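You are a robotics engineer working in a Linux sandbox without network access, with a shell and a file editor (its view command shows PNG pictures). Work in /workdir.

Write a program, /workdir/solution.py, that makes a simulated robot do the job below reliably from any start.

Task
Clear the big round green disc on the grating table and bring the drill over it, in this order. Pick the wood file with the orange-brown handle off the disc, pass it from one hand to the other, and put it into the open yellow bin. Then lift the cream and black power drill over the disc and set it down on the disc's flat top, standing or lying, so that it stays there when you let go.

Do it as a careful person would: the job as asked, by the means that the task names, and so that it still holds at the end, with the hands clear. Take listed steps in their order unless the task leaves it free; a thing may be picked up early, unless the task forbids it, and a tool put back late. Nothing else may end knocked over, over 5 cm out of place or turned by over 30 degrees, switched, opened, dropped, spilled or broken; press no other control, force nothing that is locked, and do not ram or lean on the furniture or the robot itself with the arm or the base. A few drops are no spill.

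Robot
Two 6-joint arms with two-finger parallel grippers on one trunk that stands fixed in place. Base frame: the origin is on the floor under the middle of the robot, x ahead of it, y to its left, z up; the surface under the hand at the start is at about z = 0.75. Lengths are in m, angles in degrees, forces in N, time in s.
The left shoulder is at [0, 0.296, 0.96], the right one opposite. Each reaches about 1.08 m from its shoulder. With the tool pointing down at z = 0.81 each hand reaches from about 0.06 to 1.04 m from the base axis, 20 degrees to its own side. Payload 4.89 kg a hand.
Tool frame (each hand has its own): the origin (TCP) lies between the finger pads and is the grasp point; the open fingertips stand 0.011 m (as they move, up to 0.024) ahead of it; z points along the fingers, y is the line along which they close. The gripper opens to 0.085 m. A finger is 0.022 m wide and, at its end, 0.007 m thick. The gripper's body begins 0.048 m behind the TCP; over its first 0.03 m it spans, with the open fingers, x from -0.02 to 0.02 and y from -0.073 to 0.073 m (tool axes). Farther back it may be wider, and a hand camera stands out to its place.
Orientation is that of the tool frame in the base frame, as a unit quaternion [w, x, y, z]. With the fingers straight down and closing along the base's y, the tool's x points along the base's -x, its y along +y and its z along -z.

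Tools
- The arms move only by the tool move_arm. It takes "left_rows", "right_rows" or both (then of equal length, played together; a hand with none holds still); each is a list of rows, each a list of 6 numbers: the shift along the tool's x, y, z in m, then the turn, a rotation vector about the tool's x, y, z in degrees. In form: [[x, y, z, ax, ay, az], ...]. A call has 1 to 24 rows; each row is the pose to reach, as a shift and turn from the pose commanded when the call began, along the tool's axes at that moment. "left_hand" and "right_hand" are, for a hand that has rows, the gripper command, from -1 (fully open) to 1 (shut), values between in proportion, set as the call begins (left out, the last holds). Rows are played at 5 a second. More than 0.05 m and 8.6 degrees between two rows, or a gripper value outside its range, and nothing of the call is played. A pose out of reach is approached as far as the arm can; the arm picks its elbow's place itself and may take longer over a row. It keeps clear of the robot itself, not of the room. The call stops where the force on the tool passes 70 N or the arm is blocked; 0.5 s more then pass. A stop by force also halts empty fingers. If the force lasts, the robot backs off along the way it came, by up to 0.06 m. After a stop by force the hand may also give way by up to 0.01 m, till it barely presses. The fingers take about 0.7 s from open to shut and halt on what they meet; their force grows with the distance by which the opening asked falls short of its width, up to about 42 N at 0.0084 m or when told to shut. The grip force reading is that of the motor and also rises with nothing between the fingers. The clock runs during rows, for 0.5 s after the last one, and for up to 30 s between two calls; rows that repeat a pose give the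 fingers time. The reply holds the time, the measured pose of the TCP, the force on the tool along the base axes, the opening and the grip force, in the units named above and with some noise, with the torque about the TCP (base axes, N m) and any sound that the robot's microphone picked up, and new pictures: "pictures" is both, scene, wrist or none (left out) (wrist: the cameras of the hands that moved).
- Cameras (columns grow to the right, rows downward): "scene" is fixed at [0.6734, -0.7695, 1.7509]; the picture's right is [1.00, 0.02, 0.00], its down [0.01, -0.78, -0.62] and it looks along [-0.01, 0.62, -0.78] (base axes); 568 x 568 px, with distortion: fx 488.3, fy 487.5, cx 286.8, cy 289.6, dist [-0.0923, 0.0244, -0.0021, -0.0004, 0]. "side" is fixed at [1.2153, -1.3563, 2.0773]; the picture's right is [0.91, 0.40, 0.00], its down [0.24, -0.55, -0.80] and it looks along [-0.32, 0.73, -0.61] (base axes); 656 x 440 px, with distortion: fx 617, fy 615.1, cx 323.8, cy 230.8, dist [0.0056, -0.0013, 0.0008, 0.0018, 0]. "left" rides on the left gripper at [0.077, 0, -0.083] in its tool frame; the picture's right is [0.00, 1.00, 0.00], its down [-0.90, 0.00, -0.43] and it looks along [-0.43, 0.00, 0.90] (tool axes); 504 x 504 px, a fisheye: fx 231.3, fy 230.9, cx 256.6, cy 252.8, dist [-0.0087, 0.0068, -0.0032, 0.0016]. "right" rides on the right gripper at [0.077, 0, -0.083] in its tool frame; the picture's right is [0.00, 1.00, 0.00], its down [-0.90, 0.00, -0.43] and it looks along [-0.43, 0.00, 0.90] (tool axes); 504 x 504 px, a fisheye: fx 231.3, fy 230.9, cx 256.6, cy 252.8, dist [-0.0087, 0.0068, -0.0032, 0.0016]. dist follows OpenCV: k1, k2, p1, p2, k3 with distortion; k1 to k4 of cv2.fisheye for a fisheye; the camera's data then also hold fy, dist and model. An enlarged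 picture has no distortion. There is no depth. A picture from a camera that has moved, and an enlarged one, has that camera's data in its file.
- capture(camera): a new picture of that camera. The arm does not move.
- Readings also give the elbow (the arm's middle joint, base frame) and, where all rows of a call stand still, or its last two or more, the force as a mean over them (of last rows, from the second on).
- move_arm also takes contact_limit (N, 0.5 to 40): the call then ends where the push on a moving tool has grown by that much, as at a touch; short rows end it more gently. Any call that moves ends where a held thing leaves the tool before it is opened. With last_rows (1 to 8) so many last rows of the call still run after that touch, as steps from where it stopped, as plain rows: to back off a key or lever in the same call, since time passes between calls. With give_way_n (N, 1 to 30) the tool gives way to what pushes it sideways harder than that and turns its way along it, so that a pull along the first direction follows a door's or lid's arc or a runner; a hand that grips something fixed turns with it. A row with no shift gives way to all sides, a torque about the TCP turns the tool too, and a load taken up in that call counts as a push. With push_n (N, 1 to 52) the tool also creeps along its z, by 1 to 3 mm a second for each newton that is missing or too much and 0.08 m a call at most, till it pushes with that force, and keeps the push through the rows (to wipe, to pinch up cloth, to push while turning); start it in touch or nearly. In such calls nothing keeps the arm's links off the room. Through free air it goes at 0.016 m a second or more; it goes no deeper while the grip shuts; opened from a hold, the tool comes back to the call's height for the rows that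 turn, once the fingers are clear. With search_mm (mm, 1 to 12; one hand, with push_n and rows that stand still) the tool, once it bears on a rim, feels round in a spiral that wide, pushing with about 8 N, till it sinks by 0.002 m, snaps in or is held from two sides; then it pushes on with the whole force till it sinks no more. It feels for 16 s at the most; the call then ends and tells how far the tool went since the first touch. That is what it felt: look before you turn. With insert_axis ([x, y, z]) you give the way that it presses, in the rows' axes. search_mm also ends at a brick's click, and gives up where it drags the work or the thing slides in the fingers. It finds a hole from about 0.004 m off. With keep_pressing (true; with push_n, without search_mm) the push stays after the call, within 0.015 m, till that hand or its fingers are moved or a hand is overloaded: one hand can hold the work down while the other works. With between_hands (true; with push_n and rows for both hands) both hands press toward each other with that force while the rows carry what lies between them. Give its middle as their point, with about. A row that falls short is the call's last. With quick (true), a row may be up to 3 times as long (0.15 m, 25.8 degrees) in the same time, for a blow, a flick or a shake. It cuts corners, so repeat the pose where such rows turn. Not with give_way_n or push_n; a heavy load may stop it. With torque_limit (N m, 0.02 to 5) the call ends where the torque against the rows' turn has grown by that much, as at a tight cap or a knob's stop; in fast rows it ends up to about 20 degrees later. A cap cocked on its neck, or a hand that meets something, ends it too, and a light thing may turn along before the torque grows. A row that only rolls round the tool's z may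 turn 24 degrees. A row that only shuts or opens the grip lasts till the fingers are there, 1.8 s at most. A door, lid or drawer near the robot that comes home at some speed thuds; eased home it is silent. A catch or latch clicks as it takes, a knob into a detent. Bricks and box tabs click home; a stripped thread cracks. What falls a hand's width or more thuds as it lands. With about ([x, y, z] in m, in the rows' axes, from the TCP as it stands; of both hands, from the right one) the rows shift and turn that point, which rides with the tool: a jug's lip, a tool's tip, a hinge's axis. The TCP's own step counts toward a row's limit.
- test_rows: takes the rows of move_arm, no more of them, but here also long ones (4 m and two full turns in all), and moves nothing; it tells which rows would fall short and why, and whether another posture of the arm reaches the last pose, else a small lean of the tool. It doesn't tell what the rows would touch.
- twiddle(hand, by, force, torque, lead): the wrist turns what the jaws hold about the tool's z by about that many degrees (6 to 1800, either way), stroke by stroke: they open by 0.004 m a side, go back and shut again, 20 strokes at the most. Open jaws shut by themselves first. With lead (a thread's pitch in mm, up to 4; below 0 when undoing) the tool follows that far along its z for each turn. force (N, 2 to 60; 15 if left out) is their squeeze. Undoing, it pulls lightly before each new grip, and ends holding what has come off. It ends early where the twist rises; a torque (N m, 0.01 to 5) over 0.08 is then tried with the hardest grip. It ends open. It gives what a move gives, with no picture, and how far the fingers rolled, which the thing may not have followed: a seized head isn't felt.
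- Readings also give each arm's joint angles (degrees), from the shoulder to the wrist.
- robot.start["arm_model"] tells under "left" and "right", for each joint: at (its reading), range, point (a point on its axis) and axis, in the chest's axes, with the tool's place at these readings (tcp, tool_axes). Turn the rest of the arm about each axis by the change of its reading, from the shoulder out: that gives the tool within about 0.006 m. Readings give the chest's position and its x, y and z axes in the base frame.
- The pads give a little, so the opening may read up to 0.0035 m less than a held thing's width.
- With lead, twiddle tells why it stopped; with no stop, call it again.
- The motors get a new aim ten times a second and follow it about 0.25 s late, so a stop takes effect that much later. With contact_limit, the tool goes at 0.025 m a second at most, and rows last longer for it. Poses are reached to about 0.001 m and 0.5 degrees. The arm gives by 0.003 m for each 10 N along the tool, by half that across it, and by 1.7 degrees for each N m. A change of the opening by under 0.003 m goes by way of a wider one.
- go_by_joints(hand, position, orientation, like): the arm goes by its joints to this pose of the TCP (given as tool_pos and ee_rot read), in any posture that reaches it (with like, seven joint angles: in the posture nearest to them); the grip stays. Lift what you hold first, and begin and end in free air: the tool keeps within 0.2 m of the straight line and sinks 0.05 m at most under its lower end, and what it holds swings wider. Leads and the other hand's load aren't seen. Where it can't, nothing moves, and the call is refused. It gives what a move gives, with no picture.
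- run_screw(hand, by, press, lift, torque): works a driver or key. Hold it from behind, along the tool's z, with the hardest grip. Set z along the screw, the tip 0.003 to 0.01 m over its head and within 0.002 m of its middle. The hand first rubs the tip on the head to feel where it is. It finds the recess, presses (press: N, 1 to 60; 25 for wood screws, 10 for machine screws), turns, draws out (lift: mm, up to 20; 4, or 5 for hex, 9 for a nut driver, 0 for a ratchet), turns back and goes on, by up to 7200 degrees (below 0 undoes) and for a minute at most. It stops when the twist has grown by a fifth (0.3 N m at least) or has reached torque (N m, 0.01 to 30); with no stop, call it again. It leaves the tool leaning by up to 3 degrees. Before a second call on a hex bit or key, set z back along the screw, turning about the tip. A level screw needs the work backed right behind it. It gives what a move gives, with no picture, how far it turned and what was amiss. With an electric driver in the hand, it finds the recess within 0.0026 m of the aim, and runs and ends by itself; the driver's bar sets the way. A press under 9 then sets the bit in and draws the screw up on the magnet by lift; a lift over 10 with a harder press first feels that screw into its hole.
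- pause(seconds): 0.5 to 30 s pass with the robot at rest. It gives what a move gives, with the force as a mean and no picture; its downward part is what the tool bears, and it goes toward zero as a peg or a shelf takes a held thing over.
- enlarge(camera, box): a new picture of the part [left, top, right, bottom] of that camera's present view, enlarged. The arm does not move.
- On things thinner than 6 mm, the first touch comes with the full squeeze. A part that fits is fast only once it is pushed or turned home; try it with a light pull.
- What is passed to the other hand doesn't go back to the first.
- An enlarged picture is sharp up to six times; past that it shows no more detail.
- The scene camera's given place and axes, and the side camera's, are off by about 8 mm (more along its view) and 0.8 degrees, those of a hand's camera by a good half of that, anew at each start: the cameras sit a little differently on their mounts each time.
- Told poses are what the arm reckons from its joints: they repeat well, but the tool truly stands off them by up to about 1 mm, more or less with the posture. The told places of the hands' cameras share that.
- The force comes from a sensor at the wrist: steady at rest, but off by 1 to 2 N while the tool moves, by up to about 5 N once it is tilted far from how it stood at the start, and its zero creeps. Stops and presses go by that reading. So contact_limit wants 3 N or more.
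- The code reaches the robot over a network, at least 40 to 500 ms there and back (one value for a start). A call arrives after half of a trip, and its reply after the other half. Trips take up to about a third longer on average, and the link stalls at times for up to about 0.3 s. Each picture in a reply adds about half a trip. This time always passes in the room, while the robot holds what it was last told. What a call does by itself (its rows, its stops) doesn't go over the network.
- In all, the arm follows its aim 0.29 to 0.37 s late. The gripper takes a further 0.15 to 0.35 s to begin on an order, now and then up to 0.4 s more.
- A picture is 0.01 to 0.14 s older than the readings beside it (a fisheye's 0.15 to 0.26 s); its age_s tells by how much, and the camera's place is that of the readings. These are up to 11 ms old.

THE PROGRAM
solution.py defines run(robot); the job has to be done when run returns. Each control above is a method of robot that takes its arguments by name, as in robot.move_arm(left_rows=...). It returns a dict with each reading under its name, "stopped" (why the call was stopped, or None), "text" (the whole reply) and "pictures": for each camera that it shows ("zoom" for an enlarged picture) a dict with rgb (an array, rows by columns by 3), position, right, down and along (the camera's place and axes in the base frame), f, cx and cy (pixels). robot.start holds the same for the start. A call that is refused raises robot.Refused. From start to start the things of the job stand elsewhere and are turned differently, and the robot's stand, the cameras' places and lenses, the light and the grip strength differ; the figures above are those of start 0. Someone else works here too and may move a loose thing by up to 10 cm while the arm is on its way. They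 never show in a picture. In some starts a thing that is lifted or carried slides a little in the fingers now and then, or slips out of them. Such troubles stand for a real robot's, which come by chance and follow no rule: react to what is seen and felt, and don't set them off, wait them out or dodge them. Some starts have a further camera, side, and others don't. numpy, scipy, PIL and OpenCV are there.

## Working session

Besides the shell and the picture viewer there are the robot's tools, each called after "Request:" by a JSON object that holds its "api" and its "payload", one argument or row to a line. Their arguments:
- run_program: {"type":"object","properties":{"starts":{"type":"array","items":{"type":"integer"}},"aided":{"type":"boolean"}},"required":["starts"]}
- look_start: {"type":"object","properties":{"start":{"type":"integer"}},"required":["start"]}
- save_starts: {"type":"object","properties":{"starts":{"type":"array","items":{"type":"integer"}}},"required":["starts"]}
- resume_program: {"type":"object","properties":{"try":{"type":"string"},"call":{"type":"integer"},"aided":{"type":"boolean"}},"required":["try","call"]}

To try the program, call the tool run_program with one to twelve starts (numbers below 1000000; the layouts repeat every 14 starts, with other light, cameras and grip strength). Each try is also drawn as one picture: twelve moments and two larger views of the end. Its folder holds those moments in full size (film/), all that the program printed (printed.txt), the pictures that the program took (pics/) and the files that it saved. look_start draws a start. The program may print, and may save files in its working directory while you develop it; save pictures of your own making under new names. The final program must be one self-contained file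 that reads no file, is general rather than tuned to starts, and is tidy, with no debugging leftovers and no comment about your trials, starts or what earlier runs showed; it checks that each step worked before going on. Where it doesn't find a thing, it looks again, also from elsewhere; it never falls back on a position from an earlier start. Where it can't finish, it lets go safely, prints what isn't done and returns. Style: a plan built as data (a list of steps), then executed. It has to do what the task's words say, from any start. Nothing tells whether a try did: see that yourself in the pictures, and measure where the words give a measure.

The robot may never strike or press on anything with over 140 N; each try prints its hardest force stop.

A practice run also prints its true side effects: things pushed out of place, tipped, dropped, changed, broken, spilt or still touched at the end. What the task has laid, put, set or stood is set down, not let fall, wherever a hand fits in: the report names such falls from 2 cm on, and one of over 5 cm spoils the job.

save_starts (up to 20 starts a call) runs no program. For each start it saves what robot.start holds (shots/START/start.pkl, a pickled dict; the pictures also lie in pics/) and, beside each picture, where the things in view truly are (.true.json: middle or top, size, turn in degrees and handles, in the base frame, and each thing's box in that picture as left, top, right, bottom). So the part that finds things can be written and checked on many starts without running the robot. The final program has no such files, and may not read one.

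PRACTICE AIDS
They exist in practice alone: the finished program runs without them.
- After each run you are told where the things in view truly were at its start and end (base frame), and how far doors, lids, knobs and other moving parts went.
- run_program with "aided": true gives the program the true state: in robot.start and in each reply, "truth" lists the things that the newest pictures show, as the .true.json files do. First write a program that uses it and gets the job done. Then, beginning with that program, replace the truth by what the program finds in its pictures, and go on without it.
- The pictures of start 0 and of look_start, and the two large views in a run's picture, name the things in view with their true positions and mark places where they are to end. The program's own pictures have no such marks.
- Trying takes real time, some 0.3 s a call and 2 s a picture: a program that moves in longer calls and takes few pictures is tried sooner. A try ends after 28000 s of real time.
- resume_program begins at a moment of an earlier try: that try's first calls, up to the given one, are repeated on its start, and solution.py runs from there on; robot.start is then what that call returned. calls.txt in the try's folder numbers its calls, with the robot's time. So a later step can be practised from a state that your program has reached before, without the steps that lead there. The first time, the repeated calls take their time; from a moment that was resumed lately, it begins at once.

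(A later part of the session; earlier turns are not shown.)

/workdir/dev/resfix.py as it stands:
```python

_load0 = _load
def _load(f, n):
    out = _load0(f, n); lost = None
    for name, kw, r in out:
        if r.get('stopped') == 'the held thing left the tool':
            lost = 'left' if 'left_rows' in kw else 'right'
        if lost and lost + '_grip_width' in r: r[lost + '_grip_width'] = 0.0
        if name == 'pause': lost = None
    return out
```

```bash
cd /workdir; ls dev/parts; wc -l dev/parts/*; cat dev/mk.sh; cat dev/t62.py
```

```text
p0_head.py
p1_geometry.py
p2_arm.py
p3_view.py
p4_things.py
p5_find.py
p6_rig.py
p7_look.py
p8_job.py
   17 dev/parts/p0_head.py
  138 dev/parts/p1_geometry.py
   99 dev/parts/p2_arm.py
  125 dev/parts/p3_view.py
  133 dev/parts/p4_things.py
  192 dev/parts/p5_find.py
  301 dev/parts/p6_rig.py
  233 dev/parts/p7_look.py
  477 dev/parts/p8_job.py
 1715 total
#!/bin/bash
# mk.sh [final | extra-file...]
cd /workdir
if [ "$1" = final ]; then cat dev/parts/p*.py > solution.py; else cat dev/parts/p*.py dev/trailer.py "$@" > solution.py; fi
python3 -m pyflakes solution.py 2>/dev/null; python3 -c "compile(open('solution.py').read(),'s','exec')"
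exec(open('/workdir/dev/rp.py').read())
exec(open('/workdir/dev/resfix.py').read())
rec=_load0('/workdir/runs/025_start96/rec.pkl',999); last=None
for n,(name,kw,r) in enumerate(rec):
    t={t['name']:t for t in r.get('truth') or ()}
    s=[(k[6:],t[k]['now']) for k in ('drill chuck','drill torque collar') if k in t]
    if len(s)==2 and n>60 and name=='capture' and (s!=last or n<95): pr(n,name,s,t.get('power drill',{}).get('centre'),t.get('power drill',{}).get('yaw')); last=s
_play=Rig.play; OUT=[]
def play(s,hand,path,*a,**k):
    if _S['n']>85 and DRILL in s.lying:
        sp=np.concatenate([s.arms[hand].posture(path)[2],placed(path,s.rider(hand))],1)
        d=DRILL.distance(s.lying[DRILL],sp[...,:3])-sp[...,3]; i,j=np.unravel_index(d.argmin(),d.shape)
        if d.min()<0.03: OUT.append('%d %s min %.3f at %d/%d sphere %d local %s'%(_S['n']+1,hand,d.min(),i,len(path),j,carry(inverse(s.lying[DRILL]),sp[i,j,:3]).round(3)))
    return _play(s,hand,path,*a,**k)
Rig.play=play
replay('025_start96',141); pr('\n'.join(OUT))
```

```bash
cd /workdir; cat dev/parts/p0* dev/parts/p1* dev/parts/p2*
```

```text
"""Pass the wood file from hand to hand into the yellow bin, then set the drill on the disc.

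Things are found by drawing their shapes into the hand cameras' pictures and moving the drawings
until they agree. Every move is checked beforehand for reach and clearance. PLAN, at the end,
lists the steps; the first one that isn't done is always the next to be carried out.
"""
import copy
import math
from collections import Counter, namedtuple
from itertools import chain, islice, product

import cv2
import numpy as np
from scipy.optimize import minimize
from scipy.spatial.distance import cdist
from scipy.spatial.transform import Rotation, Slerp

# ---------------------------------------------------------------- geometry

X, Y, UP = np.eye(3)
inverse = np.linalg.inv


def unit(v):
    v = np.asarray(v, float)
    return v / (np.linalg.norm(v, axis=-1, keepdims=True) + 1e-12)


def ramp(values, low, high):
    return np.clip((values - low) / (high - low), 0, 1)


def frame(origin, x=X, z=UP):
    """A 4x4 pose with its z axis along z and its x axis as near to x as can be."""
    z = unit(z)
    x = unit(np.asarray(x, float) - z * np.dot(x, z))
    pose = np.eye(4)
    pose[:3] = np.column_stack([x, np.cross(z, x), z, origin])
    return pose


def shift(*vector):
    pose = np.eye(4)
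    pose[:3, 3] = vector
    return pose


def turn(axis, degrees):
    pose = np.eye(4)
    pose[:3, :3] = cv2.Rodrigues(unit(axis) * math.radians(degrees))[0]
    return pose


def about(point, rotation):
    return shift(*point) @ rotation @ shift(*-np.asarray(point))


def tilt_between(a, b):
    """Axis and angle (degrees) of the shortest turn from one direction to another."""
    normal = np.cross(a, b)
    return normal, math.degrees(math.atan2(np.linalg.norm(normal), np.dot(a, b)))


def raised(pose, height):
    return shift(0, 0, height) @ pose


def backed(pose, distance):
    """The tool pose drawn back along its own fingers."""
    return pose @ shift(0, 0, -distance)


def carry(pose, points):
    return np.asarray(points, float) @ pose[:3, :3].T + pose[:3, 3]


def gap(a, b):
    """Distance (m) and angle (degrees) between two poses."""
    cosine = (np.trace(a[:3, :3].T @ b[:3, :3]) - 1) / 2
    return np.linalg.norm(a[:3, 3] - b[:3, 3]), math.degrees(math.acos(np.clip(cosine, -1, 1)))


def sweep(a, b, long_way=False):
    """Closely spaced poses from a to b: a straight line, a tilt, and a roll about z."""
    axis, tilt = tilt_between(a[:3, 2], b[:3, 2])
    rest = inverse(turn(axis, tilt) @ a) @ b
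    roll = math.degrees(math.atan2(rest[1, 0], rest[0, 0]))
    if long_way:
        roll -= math.copysign(360, roll)
    count = 2 + int(max(gap(a, b)[0] / 0.02, math.hypot(roll, tilt) / 6))
    t = np.linspace(0, 1, count)[:, None]
    poses = np.tile(np.eye(4), (count, 1, 1))
    poses[:, :3, :3] = (Rotation.from_rotvec(t * unit(axis) * tilt, degrees=True).as_matrix() @ a[:3, :3]
                        @ Rotation.from_rotvec(t * UP * roll, degrees=True).as_matrix())
    poses[:, :3, 3] = (1 - t) * a[:3, 3] + t * b[:3, 3]
    return poses


def thread(keys):
    """One path through all of these poses."""
    return np.concatenate([[keys[0]], *(sweep(a, b)[1:] for a, b in zip(keys, keys[1:]))])


def beads(a, b, radius, count):
    """Spheres (x, y, z, r) strung from a to b."""
    return np.linspace([*a, radius], [*b, radius], count)


def placed(pose, spheres):
    """Spheres taken along by one pose or by each of many."""
    centres = spheres[:, :3] @ np.swapaxes(pose[..., :3, :3], -1, -2) + pose[..., None, :3, 3]
    return np.concatenate([centres, np.broadcast_to(spheres[:, 3:], centres[..., :1].shape)], -1)


def sphere_distance(points, spheres):
    distances = cdist(points.reshape(-1, 3), spheres[:, :3]) - spheres[:, 3]
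    return distances.min(1).reshape(points.shape[:-1])


def box_distance(points, boxes):
    """Distance of each point to the nearest of some boxes, given by their low and high corners."""
    d = np.maximum(boxes[:, 0] - points[..., None, :], points[..., None, :] - boxes[:, 1])
    return (np.linalg.norm(np.maximum(d, 0), axis=-1) + np.minimum(d.max(-1), 0)).min(-1)


def box_depth(eye, rays, boxes):
    """How far each ray from the eye runs before it meets one of the boxes."""
    crossings = (boxes - eye) / (rays[..., None, None, :] + 1e-12)
    enter, leave = crossings.min(-2).max(-1), crossings.max(-2).min(-1)
    return np.where((0 < enter) & (enter < leave), enter, np.inf).min(-1)


def nearest_best(cost, count, stride, start=None, tolerance=0.02):
    """The local minimum of a cost over so many numbers."""
    start = np.zeros(count) if start is None else start
    simplex = start + np.vstack([np.zeros(count), np.eye(count) * stride])
    options = {"initial_simplex": simplex, "xatol": tolerance, "fatol": 1e9, "maxfev": 60 * count}
    return minimize(cost, start, method="Nelder-Mead", options=options).x


def relaxed(path, cost):
    """The path bent smoothly between its ends so as to lower a cost."""
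    waves = np.sin(np.linspace(0, math.pi, len(path))[:, None] * np.arange(1, 7))

    def bent(sizes):
        poses = path.copy()
        poses[:, :3, 3] += waves @ sizes.reshape(-1, 3) * 0.02
        return poses

    def total(sizes):
        return cost(bent(sizes)) + (np.diff(bent(sizes)[:, :3, 3] / 0.02, axis=0) ** 2).sum()

    return bent(minimize(total, np.zeros(3 * waves.shape[1]), method="L-BFGS-B", options={"maxiter": 25}).x)


# ---------------------------------------------------------------- the robot's shape and reach

def finger_state(opening):
    """Angle of the finger linkage and the fingertips' lead over the TCP at this opening."""
    angle = np.interp(opening, (0.0, 0.029, 0.06, 0.085), (0.8, 0.55, 0.27, 0.0))
    return angle, 0.011 + 0.0375 * math.sin(angle) + 0.043 * (math.cos(angle) - 1)


def hand_spheres(opening, pads=True):
    """The gripper with its camera, as spheres in the tool frame."""
    angle, tip = finger_state(opening)
    knuckle_y = 0.0306 + 0.0315 * math.cos(angle) + 0.0038 * math.sin(angle)
    knuckle_z = -0.0835 + 0.0315 * math.sin(angle) - 0.0038 * math.cos(angle)
    parts = [beads((0, 0, -0.10), (0, 0, -0.20), 0.040, 5)]
    for side in (-1, 1):
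        parts.append(beads((0.072, side * 0.008, -0.080), (0.096, side * 0.008, -0.088), 0.012, 3))
        parts.append(beads((0.088, side * 0.008, -0.076), (0.082, side * 0.008, -0.098), 0.012, 2))
        parts.append(beads((-0.046, side * 0.014, -0.082), (-0.046, side * 0.014, -0.104), 0.009, 2))
        for x in (-0.008, 0.008):
            y = opening / 2
            parts.append(beads((x, side * knuckle_y, knuckle_z),
                               (x, side * (y + 0.025), tip - 0.052), 0.007, 4))
            if pads:
                parts.append(beads((x, side * (y + 0.004), tip - 0.004),
                                   (x, side * (y + 0.008), tip - 0.036), 0.004, 4))
    return np.vstack(parts)


class Arm:
    """Closed-form posture of one arm (elbow up, wrist as at the start) for tool poses."""

    def __init__(self, model, chest):
        point = np.array(model["point"]) + chest
        self.axis = np.array(model["axis"])
        self.at, self.limits = np.array(model["at"]), np.array(model["range"])
        self.tool = np.array(model["tool_axes"])
        self.base, side = point[0], self.axis[1]
        ahead = np.cross(side, UP)
        tcp = np.array(model["tcp"]) + chest
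        self.hand_length = (tcp - point[5]) @ self.tool[2]
        wrist = tcp - self.tool[2] * self.hand_length
        self.offset = (wrist - self.base) @ side
        link = unit(np.cross(self.tool[2], side))
        self.link = (wrist - point[4]) @ link
        self.upper, self.fore = (math.hypot((b - a) @ ahead, (b - a)[2])
                                 for a, b in ((point[1], point[3]), (point[3], point[4])))
        self.signs = np.array([self.axis[0][2], 1, 1, self.axis[4] @ side,
                               self.axis[5] @ link, self.axis[6] @ self.tool[2]]).round()
        start = np.eye(4)
        start[:3] = np.column_stack([*self.tool, tcp])
        self.zero = self.at[[0, 1, 3, 4, 5, 6]] - self.signs * self._solve(start[None])[0][0]

    def _solve(self, poses):
        x, z = poses[:, :3, 0], poses[:, :3, 2]
        wrist = poses[:, :3, 3] - z * self.hand_length
        d = wrist - self.base
        pan = np.arctan2(d[:, 1], d[:, 0]) - np.arcsin(
            np.clip(self.offset / np.hypot(d[:, 0], d[:, 1]), -1, 1))
        ahead = np.column_stack([np.cos(pan), np.sin(pan), 0 * pan])
        side = np.cross(UP, ahead)
        link = unit(np.cross(z, side))
        bend = wrist - link * self.link
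        out, up = ((bend - self.base) * ahead).sum(1), (bend - self.base)[:, 2]
        cosine = (out ** 2 + up ** 2 - self.upper ** 2 - self.fore ** 2) / (2 * self.upper * self.fore)
        elbow = np.arccos(np.clip(cosine, -1, 1)) - 3 * np.maximum(cosine - 1, 0)
        lift = np.arctan2(out, up) - np.arctan2(self.fore * np.sin(elbow),
                                                self.upper + self.fore * np.cos(elbow))
        pitch = np.arctan2(-link[:, 2], (link * ahead).sum(1)) - lift - elbow
        swing = np.arcsin(np.clip((z * side).sum(1), -1, 1))
        roll = np.arctan2((np.cross(-link, x) * z).sum(1), -(link * x).sum(1))
        joint = self.base + self.upper * (ahead * np.sin(lift)[:, None] + UP * np.cos(lift)[:, None])
        inner = side * self.offset
        corners = [self.base + inner, joint + inner, joint, bend - inner, bend, wrist]
        return np.degrees(np.column_stack([pan, lift, elbow, pitch, swing, roll])), np.stack(corners, 1)

    def posture(self, poses):
        """Along a path: joint angles, ease and the links as spheres. The ease, in degrees, is the
        room left to the joints' limits and to postures in which the arm would swing round."""
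        angles, corners = self._solve(poses)
        joints = self.zero + self.signs * angles
        joints[:, 5] = (joints[:, 5] + 180) % 360 - 180
        low, high = self.limits[[0, 1, 3, 4, 5, 6]].T
        ahead = corners[:, -1, 0] - self.base[0]
        ease = np.minimum.reduce([np.minimum(joints - low, high - joints).min(1),
                                  65 - np.abs(angles[:, 4]), 200 * (ahead - 0.22)])
        ease[1:][np.abs(np.diff(joints[:, 5])) > 150] = -90
        links = [np.linspace(corners[:, i], corners[:, i + 1], count, axis=1)
                 for i, count in enumerate((7, 2, 8, 3, 3))]
        radii = np.repeat((0.062, 0.065, 0.05, 0.048, 0.048), (7, 2, 8, 3, 3))
        centres = np.concatenate(links, 1)
        return joints, ease, np.dstack([centres, np.broadcast_to(radii, centres.shape[:2])])

    def ease(self, poses):
        return self.posture(np.array(poses))[1].min()

    def links(self, pose):
        return self.posture(pose[None])[2][0]
```

```bash
cd /workdir; cat dev/parts/p3* dev/parts/p4* dev/parts/p5*
```

```text
# ---------------------------------------------------------------- pictures

class View:
    """A picture with its camera, and with what may stand before the thing that is looked at:
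    some spheres (`blind`) and the bin, given by its pose."""

    def __init__(self, camera, picture, offset, gains, blind, bin_pose):
        self.camera, self.offset, self.gains, self.blind, self.bin_pose = camera, offset, gains, blind, bin_pose
        self.rgb = (np.asarray(picture["rgb"]) * gains).astype(np.float32)
        self.position = np.asarray(picture["position"], float) + offset
        self.axes = np.array([picture["right"], picture["down"], picture["along"]], float)
        self.focal = np.array([picture["f"], picture.get("fy", picture["f"])])
        self.centre = np.array([picture["cx"], picture["cy"]])
        self.fisheye = picture.get("model") == "fisheye"
        self.dist = np.asarray(picture.get("dist", np.zeros(5)), float)

    def behind(self, *spheres):
        """The same view with more that stands in the way."""
        view = copy.copy(self)
        view.blind = np.vstack([self.blind, *spheres])
        return view

    def _bend(self, plane):
        """Distort normalised picture coordinates."""
        k = self.dist
        a, b = plane[..., 0], plane[..., 1]
        r2 = a * a + b * b
        if self.fisheye:
            return plane * (1 + r2 * (k[0] + r2 * (k[1] + r2 * (k[2] + r2 * k[3]))))[..., None]
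        skew = np.stack([2 * k[2] * a * b + k[3] * (r2 + 2 * a * a),
                         2 * k[3] * a * b + k[2] * (r2 + 2 * b * b)], -1)
        return plane * (1 + r2 * (k[0] + r2 * (k[1] + r2 * k[4])))[..., None] + skew

    def project(self, points):
        """Pixels of points, and which of them lie in the picture."""
        local = (np.asarray(points, float) - self.position) @ self.axes.T
        across = np.hypot(local[..., 0], local[..., 1]) + 1e-12
        angle = np.arctan2(across, local[..., 2])
        widest = 1.07 if self.fisheye else 0.85
        spread = np.minimum(angle, 1.3) if self.fisheye else np.tan(np.minimum(angle, widest))
        pixels = self._bend(local[..., :2] * (spread / across)[..., None]) * self.focal + self.centre
        size = np.array(self.rgb.shape[1::-1])
        return pixels, (angle < widest) & ((pixels > 1) & (pixels < size - 2)).all(-1)

    def rays(self, pixels):
        bent = (np.asarray(pixels, float) - self.centre) / self.focal
        plane = bent
        for _ in range(8):
            plane = plane + bent - self._bend(plane)
        r = np.linalg.norm(plane, axis=-1, keepdims=True) + 1e-12
        angle = r if self.fisheye else np.arctan(r)
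        return np.concatenate([plane / r * np.sin(angle), np.cos(angle)], -1) @ self.axes

    def on_level(self, pixels, height):
        """Where the rays through these pixels meet a level plane."""
        rays = self.rays(pixels)
        return self.position + rays * (height - self.position[2]) / np.minimum(rays[..., 2:], -0.05)

    def hidden(self, points, depth=np.inf):
        """Which directions are covered by blind spheres that lie nearer than this depth."""
        rays = unit(points - self.position)
        hit = np.zeros(rays.shape[:-1], bool)
        for *centre, radius in self.blind:
            towards = centre - self.position
            if radius < np.linalg.norm(towards) < depth + radius:
                hit |= rays @ towards > math.sqrt(towards @ towards - radius ** 2)
        return hit

    def walled_off(self, points, body):
        """In which directions a wall of the bin stands before a body, given by points all over it."""
        if self.bin_pose is None or not len(body):
            return False
        rays, towards = unit(points - self.position), body - self.position
        depths = np.linalg.norm(towards, axis=1)[(rays @ unit(towards).T).argmax(-1)]
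        eye = carry(inverse(self.bin_pose), self.position)
        return box_depth(eye, rays @ self.bin_pose[:3, :3], BIN_BOXES[:-1]) < depths - 0.015

    def sample(self, image, points):
        """Values of a picture-sized image at a 2-D array of points, and where they are seen."""
        pixels, inside = self.project(points)
        return cv2.remap(image, pixels.astype(np.float32), None, cv2.INTER_LINEAR), inside


def hand_outline(opening):
    """Spheres, in the tool frame, that cover the fingers and the palm in a picture."""
    _, tip = finger_state(opening)
    linkage = hand_spheres(opening)[5:] + (0, 0, 0, 0.003)
    parts = [linkage[linkage[:, 0] < 0.05], beads((0, -0.025, -0.073), (0, 0.025, -0.073), 0.028, 5)]
    for side in (-1, 1):
        y = opening / 2
        parts.append(beads((0, side * (y + 0.006), tip - 0.006), (0, side * (y + 0.012), tip - 0.045), 0.010, 6))
        parts.append(beads((0.014, side * (y + 0.012), tip - 0.05), (0.014, side * 0.013, -0.077), 0.010, 8))
        parts.append(beads((0, side * (y + 0.02), tip - 0.055), (0, side * 0.045, -0.075), 0.018, 4))
    return np.vstack(parts)


def camera_offset(view, tool, opening):
    """How far a hand's camera sits from its told place (tool axes), from the edges of its
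    fingertips against a bright ground. None if they don't stand out."""
    _, tip = finger_state(opening)
    inner, outer = [], []
    for side in (-1, 1):
        y = side * opening / 2
        for a, b, out in (((-0.007, y, tip), (0.007, y, tip), (0, 0, 0.0013)),
                          ((-0.011, y, tip - 0.016), (-0.011, y, tip - 0.004), (-0.0013, 0, 0))):
            inner.append(np.linspace(a, b, 10) - out)
            outer.append(np.linspace(a, b, 10) + out)
    inner, outer = np.vstack(inner), np.vstack(outer)
    grey = cv2.GaussianBlur(view.rgb.mean(2), (0, 0), 0.8)

    def contrast(offsets):
        dark, light = (view.sample(grey, carry(tool, edge - offsets[:, None]))[0] for edge in (inner, outer))
        step = (light - dark) / (np.abs(light - dark) + light + 20) * 2
        return step.reshape(len(offsets), 4, -1).mean(2)

    best = np.zeros(3)
    for reach, count in ((0.02, 29), (0.0016, 9), (0.0004, 9)):
        grid = np.linspace(-reach, reach, count)
        offsets = best + np.stack(np.meshgrid(grid, grid, grid), -1).reshape(-1, 3)
        edges = contrast(offsets)
        top = (edges.mean(1) + 0.3 * edges.min(1)).argmax()
        best = offsets[top]
    return best if edges[top].min() > 0.2 else None


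# ---------------------------------------------------------------- the things of the job

TABLE, DISC_TOP = 0.75, 0.997
DISC_COLOUR = np.array([0.82, 1.0, 1.01])
WARM, YELLOW, CREAM, BLACK, PLAIN = range(1, 6)


def disc_distance(points):
    """Distance to the disc of points taken from the middle of its top."""
    radius, height = np.hypot(points[..., 0], points[..., 1]), points[..., 2]
    return np.maximum.reduce([height, radius - 0.338, 0.68 * (radius - 0.268) + 0.73 * height])


def block(low, high):
    return np.array(list(product(*zip(low, high))))


def barrel(*rings, height=0.0, sides=12, tall=1.0):
    """Corners of a faceted body along x, from (x, half width) pairs."""
    angles = (np.arange(sides) + 0.5) * 2 * math.pi / sides
    ring = np.column_stack([0 * angles, np.cos(angles), tall * np.sin(angles)]) / math.cos(math.pi / sides)
    return np.vstack([ring * radius + (x, 0, height) for x, radius in rings])


class Thing:
    """A rigid thing.

    pieces: (colour, corners) of its convex parts. telling: how much each colour counts in
    recognising it; the first is searched for, at the points `marks`. spheres or boxes: its body,
    for clearance. rests: roughly how it is turned when at rest; none if it rests at any roll about x.
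    """

    def __init__(self, name, pieces, telling, marks, mass_centre, rests=(np.eye(4),), spheres=(), boxes=None):
        self.name, self.telling, self.marks, self.mass_centre = name, telling, marks, mass_centre
        self.spheres, self.boxes = np.vstack([np.zeros((0, 4)), *spheres]), boxes
        self.colours = [colour for colour, _ in pieces]
        self.corners = np.vstack([corners for _, corners in pieces])
        ends = np.cumsum([0] + [len(corners) for _, corners in pieces])
        self.slices = [slice(a, b) for a, b in zip(ends, ends[1:])]
        self.middles = np.array([corners.mean(0) for _, corners in pieces])
        self.round = not rests
        self.rests = [self.settled(rest) for rest in rests or [np.eye(4)]]

    def middle(self, pose):
        return carry(pose, self.mass_centre)

    def lowest(self, pose):
        corners = carry(pose, self.corners)
        return corners[corners[:, 2].argmin()]

    def rested(self, pose, height):
        return raised(pose, height - self.lowest(pose)[2])

    def settled(self, pose):
        """The pose on a level surface at height 0 into which it would rock from this one."""
        def rocked(angles):
            return self.rested(turn(X, angles[0]) @ turn(Y, angles[1]) @ pose, 0)
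        return rocked(nearest_best(lambda angles: self.middle(rocked(angles))[2], 2, 1.0))

    def levelling(self, pose):
        """Axis and angle of the least turn after which it could rest on a level."""
        ups = [pose[:3, :3] @ rest[2, :3] for rest in self.rests]
        if self.round:
            ups = [frame(UP, x=UP, z=pose[:3, :3] @ self.rests[0][0, :3])[:3, 0]]
        return min((tilt_between(up, UP) for up in ups), key=lambda tilt: tilt[1])

    def levelled(self, pose, height):
        return self.rested(about(self.middle(pose), turn(*self.levelling(pose))) @ pose, height)

    def moved(self, a, b):
        return np.linalg.norm(carry(a, self.corners) - carry(b, self.corners), axis=1).max()

    def distance(self, pose, points):
        local = carry(inverse(pose), points)
        return sphere_distance(local, self.spheres) if self.boxes is None else box_distance(local, self.boxes)


# The file: x along the handle from its butt, z across the blade's flats. The blade dips a little.
FERRULE = 0.12
BLADE = shift(FERRULE, 0, -0.001) @ turn(Y, 4.1)
FILE_TIP = carry(BLADE, (0.125, 0, 0))
HANDLE = Thing("handle", [
    (WARM, barrel((0, 0.007), (0.008, 0.013), (0.06, 0.0136), (0.101, 0.01), (0.105, 0.0088), sides=8)),
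], telling={WARM: 1.0}, marks=[(0.05, 0, 0)], mass_centre=(0.052, 0, 0))
FILE = Thing("file", [
    (WARM, HANDLE.corners),
    (PLAIN, barrel((0.105, 0.0086), (0.118, 0.0086))),
    (BLACK, carry(BLADE, block((0, -0.0087, -0.0025), (0.125, 0.0087, 0.0025)))),
], telling={WARM: 0.8, BLACK: 0.2}, marks=HANDLE.marks, mass_centre=(0.13, 0, 0), rests=(), spheres=[
    beads((0.0135, 0, 0), (0.07, 0, 0), 0.0148, 5), beads((0.085, 0, 0), (0.11, 0, 0), 0.012, 3),
    *(placed(BLADE, beads((0, y, 0), (0.122, y, 0), 0.003, 8)) for y in (-0.006, 0.006))])

# The bin: on its base, y from the low front lip to the back wall. The last box is its floor.
BIN_FLOOR, BIN_RIM, BIN_INSIDE = 0.006, 0.125, (0.142, 0.225)
BIN_BOXES = np.array([[(-0.075, -0.1175, 0), (-0.071, 0.1175, BIN_RIM)],
                      [(0.071, -0.1175, 0), (0.075, 0.1175, BIN_RIM)],
                      [(-0.075, 0.1125, 0), (0.075, 0.1175, BIN_RIM)],
                      [(-0.075, 0.1025, 0.109), (0.075, 0.1175, BIN_RIM)],
                      [(-0.075, -0.1175, 0), (0.075, -0.1125, 0.072)],
                      [(-0.075, -0.1175, 0), (0.075, 0.1175, BIN_FLOOR)]])
# After a fall, the file may also lean on something or lie across the bin.
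FILE_LEANS = [raised(FILE.rests[0], BIN_RIM), *(FILE.rested(turn(Y, slope), 0) for slope in (-60, -35, 35, 60))]
BIN = Thing("bin", [(YELLOW, block(*box)) for box in BIN_BOXES], telling={YELLOW: 1.0},
            marks=[(0, 0, 0.09)], mass_centre=(0, 0, 0.05), boxes=BIN_BOXES)

# The drill: standing on its battery, x towards the bit. Switch, trigger and catch are red.
# It can also lie on either side, or be tipped forward over its toe onto the bit.
DRILL_AXIS, DRILL_TOE, DRILL_WEIGHT = 0.198, (0.075, 0, 0), 17.5
DRILL = Thing("drill", [
    (CREAM, barrel((-0.047, 0.026), (-0.02, 0.029), (0.035, 0.029), (0.055, 0.028),
                   height=DRILL_AXIS, tall=1.1)),
    (BLACK, barrel((-0.076, 0.019), (-0.047, 0.026), height=DRILL_AXIS, tall=1.1)),
    (PLAIN, barrel((0.055, 0.027), (0.078, 0.027), height=DRILL_AXIS)),
    (BLACK, barrel((0.078, 0.025), (0.098, 0.025), height=DRILL_AXIS)),
    (BLACK, barrel((0.098, 0.021), (0.135, 0.021), (0.147, 0.012), height=DRILL_AXIS)),
    (PLAIN, barrel((0.147, 0.003), (0.218, 0.003), height=DRILL_AXIS, sides=4)),
    (WARM, block((0.007, -0.009, 0.229), (0.025, 0.009, 0.238))),
    (WARM, block((0.022, -0.008, 0.135), (0.04, 0.008, 0.16))),
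    (BLACK, block((-0.028, -0.016, 0.075), (0.02, 0.016, 0.168))),
    (CREAM, np.vstack([block((-0.035, -0.035, 0.05), (0.07, 0.035, 0.062)),
                       block((-0.03, -0.025, 0.062), (0.055, 0.025, 0.075))])),
    (BLACK, block((-0.04, -0.037, 0), (0.075, 0.037, 0.05))),
    (WARM, block((0.075, -0.014, 0.03), (0.079, 0.014, 0.044))),
], telling={WARM: 0.3, CREAM: 0.45, BLACK: 0.25},
    marks=[(0.016, 0, 0.235), (0.031, 0, 0.148), (0.077, 0, 0.037)],
    mass_centre=(0.022, 0, 0.12), rests=(np.eye(4), turn(X, 90), turn(X, -90), turn(Y, 53)), spheres=[
    beads((-0.047, 0, DRILL_AXIS), (0.07, 0, DRILL_AXIS), 0.031, 7),
    beads((0.09, 0, DRILL_AXIS), (0.13, 0, DRILL_AXIS), 0.023, 3),
    beads((0.15, 0, DRILL_AXIS), (0.217, 0, DRILL_AXIS), 0.005, 8),
    beads((-0.005, 0, 0.08), (0, 0, 0.16), 0.024, 5),
    *(beads((-0.018, y, 0.026), (0.053, y, 0.026), 0.027, 3) for y in (-0.014, 0.014))])


# ---------------------------------------------------------------- finding things in pictures

RECOGNISED = 0.7
STILL_THERE = {FILE: 0.4, BIN: 0.6, DRILL: 0.6}
GRID = 0.004
GROUND = np.dstack(np.meshgrid(np.arange(0.1, 1.5, GRID), np.arange(-1.1, 1.1, GRID)))

# Ways in which a thing may be off its expected pose: shifts along, then turns about, x, y and z.
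ON_LEVEL, ANY_LEVEL, IN_JAWS, BUT_ROLL, ANY_WAY = (0, 1, 5), (0, 1, 2, 5), (0, 2, 4), (0, 1, 2, 4, 5), range(6)

# A fitted pose: how well the pictures agree (0 to 1), how much is in view, and the pixels that speak for it.
Match = namedtuple("Match", "pose agreement shown evidence")


def disc_votes(view):
    """For each place on GROUND, how much the view shows the disc's two rims round a smooth top."""
    span = np.arange(-90, 91) * GRID
    spoke = span[None] + 1j * span[:, None]
    inside = (np.abs(spoke) < 0.21) / np.sum(np.abs(spoke) < 0.21)
    votes = 0
    for radius, height in ((0.245, DISC_TOP), (0.325, 0.93)):
        points = np.dstack([GROUND, np.full(GROUND.shape[:2], height)])
        flat, seen = view.sample(np.log(view.rgb.mean(2) + 20), points)
        slope = cv2.Sobel(flat, -1, 1, 0) + 1j * cv2.Sobel(flat, -1, 0, 1)
        edges = slope ** 2 / (np.abs(slope) ** 2 + 0.02) * (seen & ~view.hidden(points))
        ring = (np.abs(np.abs(spoke) - radius) < 0.012) * np.exp(2j * np.angle(spoke))
        ring /= np.abs(ring).sum()
        votes += cv2.filter2D(edges.real, -1, ring.real) + cv2.filter2D(edges.imag, -1, ring.imag)
        votes -= 0.3 * cv2.filter2D(np.abs(edges), -1, inside)
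    return votes


def colour_gains(view, disc):
    """Factors for red, green and blue that take out a colour cast, as the disc's top shows it."""
    span = np.linspace(-0.15, 0.15, 30)
    points = disc + np.dstack([*np.meshgrid(span, span), np.zeros((30, 30))])
    rgb, inside = view.sample(view.rgb, points)
    seen = inside & ~view.hidden(points)
    gains = DISC_COLOUR / np.median(rgb[seen], 0) if seen.mean() > 0.25 else np.ones(3)
    return gains / gains.mean()


def colour_maps(rgb):
    """For each colour of the things, how well each pixel matches it (0 to 1)."""
    red, green, blue = cv2.split(rgb)
    light = red + green + blue
    total = light + 60
    bright = light / (np.percentile(light[::4, ::4], 85) + 1)
    yellowness = (np.minimum(red, green) - blue - 0.5 * np.maximum(red - green, 0)) / total
    maps = np.zeros((PLAIN + 1, *light.shape), np.float32)
    maps[WARM] = ramp((red - green) / total, 0.0, 0.07) * ramp(yellowness, 0.11, 0.06)
    maps[YELLOW] = ramp(yellowness, 0.04, 0.12)
    maps[CREAM] = (ramp((green - red) / total, 0.085, 0.055) * ramp(bright, 0.40, 0.60)
                   * ramp((red - blue) / total, 0.08, 0.04))
    # In the bin, the blade shows as a streak that is darker or less yellow than its surroundings.
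    patch = np.ones((len(light) // 8,) * 2, np.uint8)
    around, in_bin = (cv2.morphologyEx(each, cv2.MORPH_CLOSE, patch) for each in (total, maps[YELLOW]))
    streak = np.maximum(1 - maps[YELLOW], ramp(total / around, 0.94, 0.86)) * (1 - maps[WARM])
    maps[BLACK] = np.maximum(ramp(bright, 0.58, 0.36) * ramp((red - blue) / total, 0.09, 0.04), in_bin * streak)
    return maps


class Window:
    """A small undistorted picture of a thing's surroundings, to compare drawn poses with."""

    # For each colour: what a pixel counts, and the match at which it speaks neither way.
    WEIGHT = np.array([0, 2.0, 1.0, 0.6, 0.6, 0], np.float32)[:, None, None]
    EVEN = np.array([0, 0.4, 0.4, 0.75, 0.65, 0], np.float32)[:, None, None]

    def __init__(self, view, thing, pose, margin, size):
        self.thing, self.eye, self.size = thing, view.position, size
        corners = carry(pose, thing.corners) - self.eye
        rays, depths = unit(corners), np.linalg.norm(corners, axis=1)
        end = rays[(rays @ rays.mean(0)).argmin()]
        along = unit(end + rays[(rays @ end).argmin()])
        self.axes = (frame((0, 0, 0), x=end, z=along) @ turn(UP, 35))[:3, :3]
        spread = np.arccos(np.clip(rays @ along, -1, 1)) + margin / depths
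        self.focal = size / 2 / math.tan(min(spread.max(), 1.1))
        grid = (np.arange(size) - size / 2) / self.focal
        points = self.eye + np.dstack([*np.meshgrid(grid, grid), np.ones((size, size))]) @ self.axes.T
        self.rgb, inside = view.sample(view.rgb, points)
        coarse = points[1::4, 1::4]
        hidden = view.hidden(coarse, depths.max()) | view.walled_off(coarse, carry(pose, thing.spheres[:, :3]))
        self.seen = inside & ~hidden.repeat(4, 0).repeat(4, 1)
        self.maps = colour_maps(self.rgb)
        self.area = (view.focal[0] / self.focal) ** 2 * (1 + grid ** 2 + grid[:, None] ** 2) ** -1.5
        self.evidence = ((self.maps - self.EVEN) * self.WEIGHT * self.area * self.seen).ravel()

    def draw(self, pose):
        """The thing's colours as they would appear at this pose."""
        local = (carry(pose, self.thing.corners) - self.eye) @ self.axes
        pixels = local[:, :2] / np.maximum(local[:, 2:], 0.02) * self.focal + self.size / 2
        pixels = np.round(np.clip(pixels, -2000, 2000) * 16).astype(np.int32)
        depths = np.linalg.norm(carry(pose, self.thing.middles) - self.eye, axis=1)
        drawing = np.zeros((self.size, self.size), np.uint8)
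        for piece in np.argsort(-depths):
            outline = cv2.convexHull(pixels[self.thing.slices[piece]])
            cv2.fillConvexPoly(drawing, outline, self.thing.colours[piece], shift=4)
        return drawing

    def score(self, pose):
        drawing = self.draw(pose).ravel()
        drawn = np.flatnonzero(drawing > 0)
        return self.evidence[drawing[drawn].astype(int) * drawing.size + drawn].sum()

    def pixels(self, pose):
        return self.area[(self.draw(pose) > 0) & self.seen].sum()

    def shown(self, pose):
        """How much of the thing's telling colours nothing hides."""
        drawing = self.draw(pose)
        return sum(weight * np.sum((drawing == colour) & self.seen) / (np.sum(drawing == colour) + 1)
                   for colour, weight in self.thing.telling.items())

    def tally(self, pose):
        """For each telling colour: the pixels that agree, and those that could have."""
        drawing, counts = self.draw(pose), []
        for colour in self.thing.telling:
            expected, match = (drawing == colour) & self.seen, self.maps[colour] * self.area
            possible = self.area[expected].sum()
            if colour in (WARM, YELLOW):
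                reach = 2 * int(0.12 * math.sqrt(expected.sum()) + 2) + 1
                near = cv2.dilate(expected.astype(np.uint8), np.ones((reach, reach))) > 0
                possible += match[near & (drawing == 0) & self.seen].sum()
            counts.append((match[expected].sum(), possible))
        return np.array(counts)


def refine(thing, views, pose, freedom=ON_LEVEL, pivot=None, reach=0.03, firmness=0):
    """The Match within about this reach of a pose that best explains the views.
    `freedom` is taken in the frame `pivot`, else in the room's axes at the thing's middle.
    `firmness` is the share of the score that each metre away from the given pose has to earn;
    in the jaws, sliding has to earn more than swinging."""
    pivot = shift(*thing.middle(pose)) if pivot is None else pivot
    anchors = np.vstack([carry(inverse(pose), pivot[:3, 3]), thing.middles])
    expected = carry(pose, anchors)

    def moved(steps):
        twist = np.zeros(6)
        twist[list(freedom)] = steps * reach
        return pivot @ shift(*twist[:3]) @ turn(twist[3:], 500 * np.linalg.norm(twist[3:])) @ start

    def cost(steps):
        candidate = moved(steps)
        score = np.dot(weights, [window.score(candidate) for window in windows])
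        slide, *shifts = np.linalg.norm(carry(candidate, anchors) - expected, axis=1)
        return abs(score) * firmness * (np.mean(shifts) + 3 * slide * (freedom == IN_JAWS)) - score

    for size in (160, 380):
        windows = [Window(view, thing, pose, reach + 0.01, size) for view in views]
        weights = [(window.pixels(pose) + 200) ** -0.5 for window in windows]
        start = inverse(pivot) @ pose
        pose = moved(nearest_best(cost, len(freedom), -0.2, nearest_best(cost, len(freedom), 0.5)))
        reach /= 3.5
    agreeing, possible = sum(weight * window.tally(pose) for weight, window in zip(weights, windows)).T
    agreement = np.dot(agreeing / (possible + 4 * max(weights)), list(thing.telling.values()))
    return Match(pose, agreement, max(window.shown(pose) for window in windows),
                 sum(window.score(pose) for window in windows))


def refine_leaning(thing, views, pose, reach):
    """As refine, for a thing that needn't lie level. It takes views from more than one place."""
    return refine(thing, views, pose, BUT_ROLL if thing.round else ANY_WAY, pose @ shift(*thing.mass_centre), reach)


def blobs(view, colour, least=6):
    """Pixel centres of the picture's patches of one colour, the largest first."""
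    mask = (colour_maps(view.rgb)[colour] > 0.7).astype(np.uint8)
    _, _, stats, centres = cv2.connectedComponentsWithStats(mask)
    order = 1 + np.argsort(-stats[1:, cv2.CC_STAT_AREA])
    return [centres[i] for i in order if stats[i, cv2.CC_STAT_AREA] >= least]


def search(thing, view, disc, rests):
    """Matches for the thing resting in one of these ways, on the table or on the disc."""
    guesses = []
    patches = blobs(view, next(iter(thing.telling)))[:25]
    for pixel, height, rest, mark in product(patches, (TABLE, DISC_TOP), rests, thing.marks):
        mark = carry(rest, mark)
        spot = view.on_level(pixel, height + mark[2])
        on_disc = np.linalg.norm((spot - disc)[:2]) < 0.28
        if on_disc != (height == DISC_TOP) or spot[0] < 0.35 or np.linalg.norm(spot[:2]) > 1.2:
            continue
        poses = [shift(*spot) @ turn(UP, yaw) @ shift(*-mark) @ rest for yaw in range(0, 360, 12)]
        window = Window(view, thing, poses[0], 0.15, 200)
        scores = np.array([window.score(pose) for pose in poses])
        peaks = (scores >= np.roll(scores, 1)) & (scores > np.roll(scores, -1))
        guesses += [(scores[i], poses[i]) for i in np.flatnonzero(peaks)]
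    guesses.sort(key=lambda guess: -guess[0])
    return [refine(thing, [view], pose) for _, pose in guesses[:10]]
```

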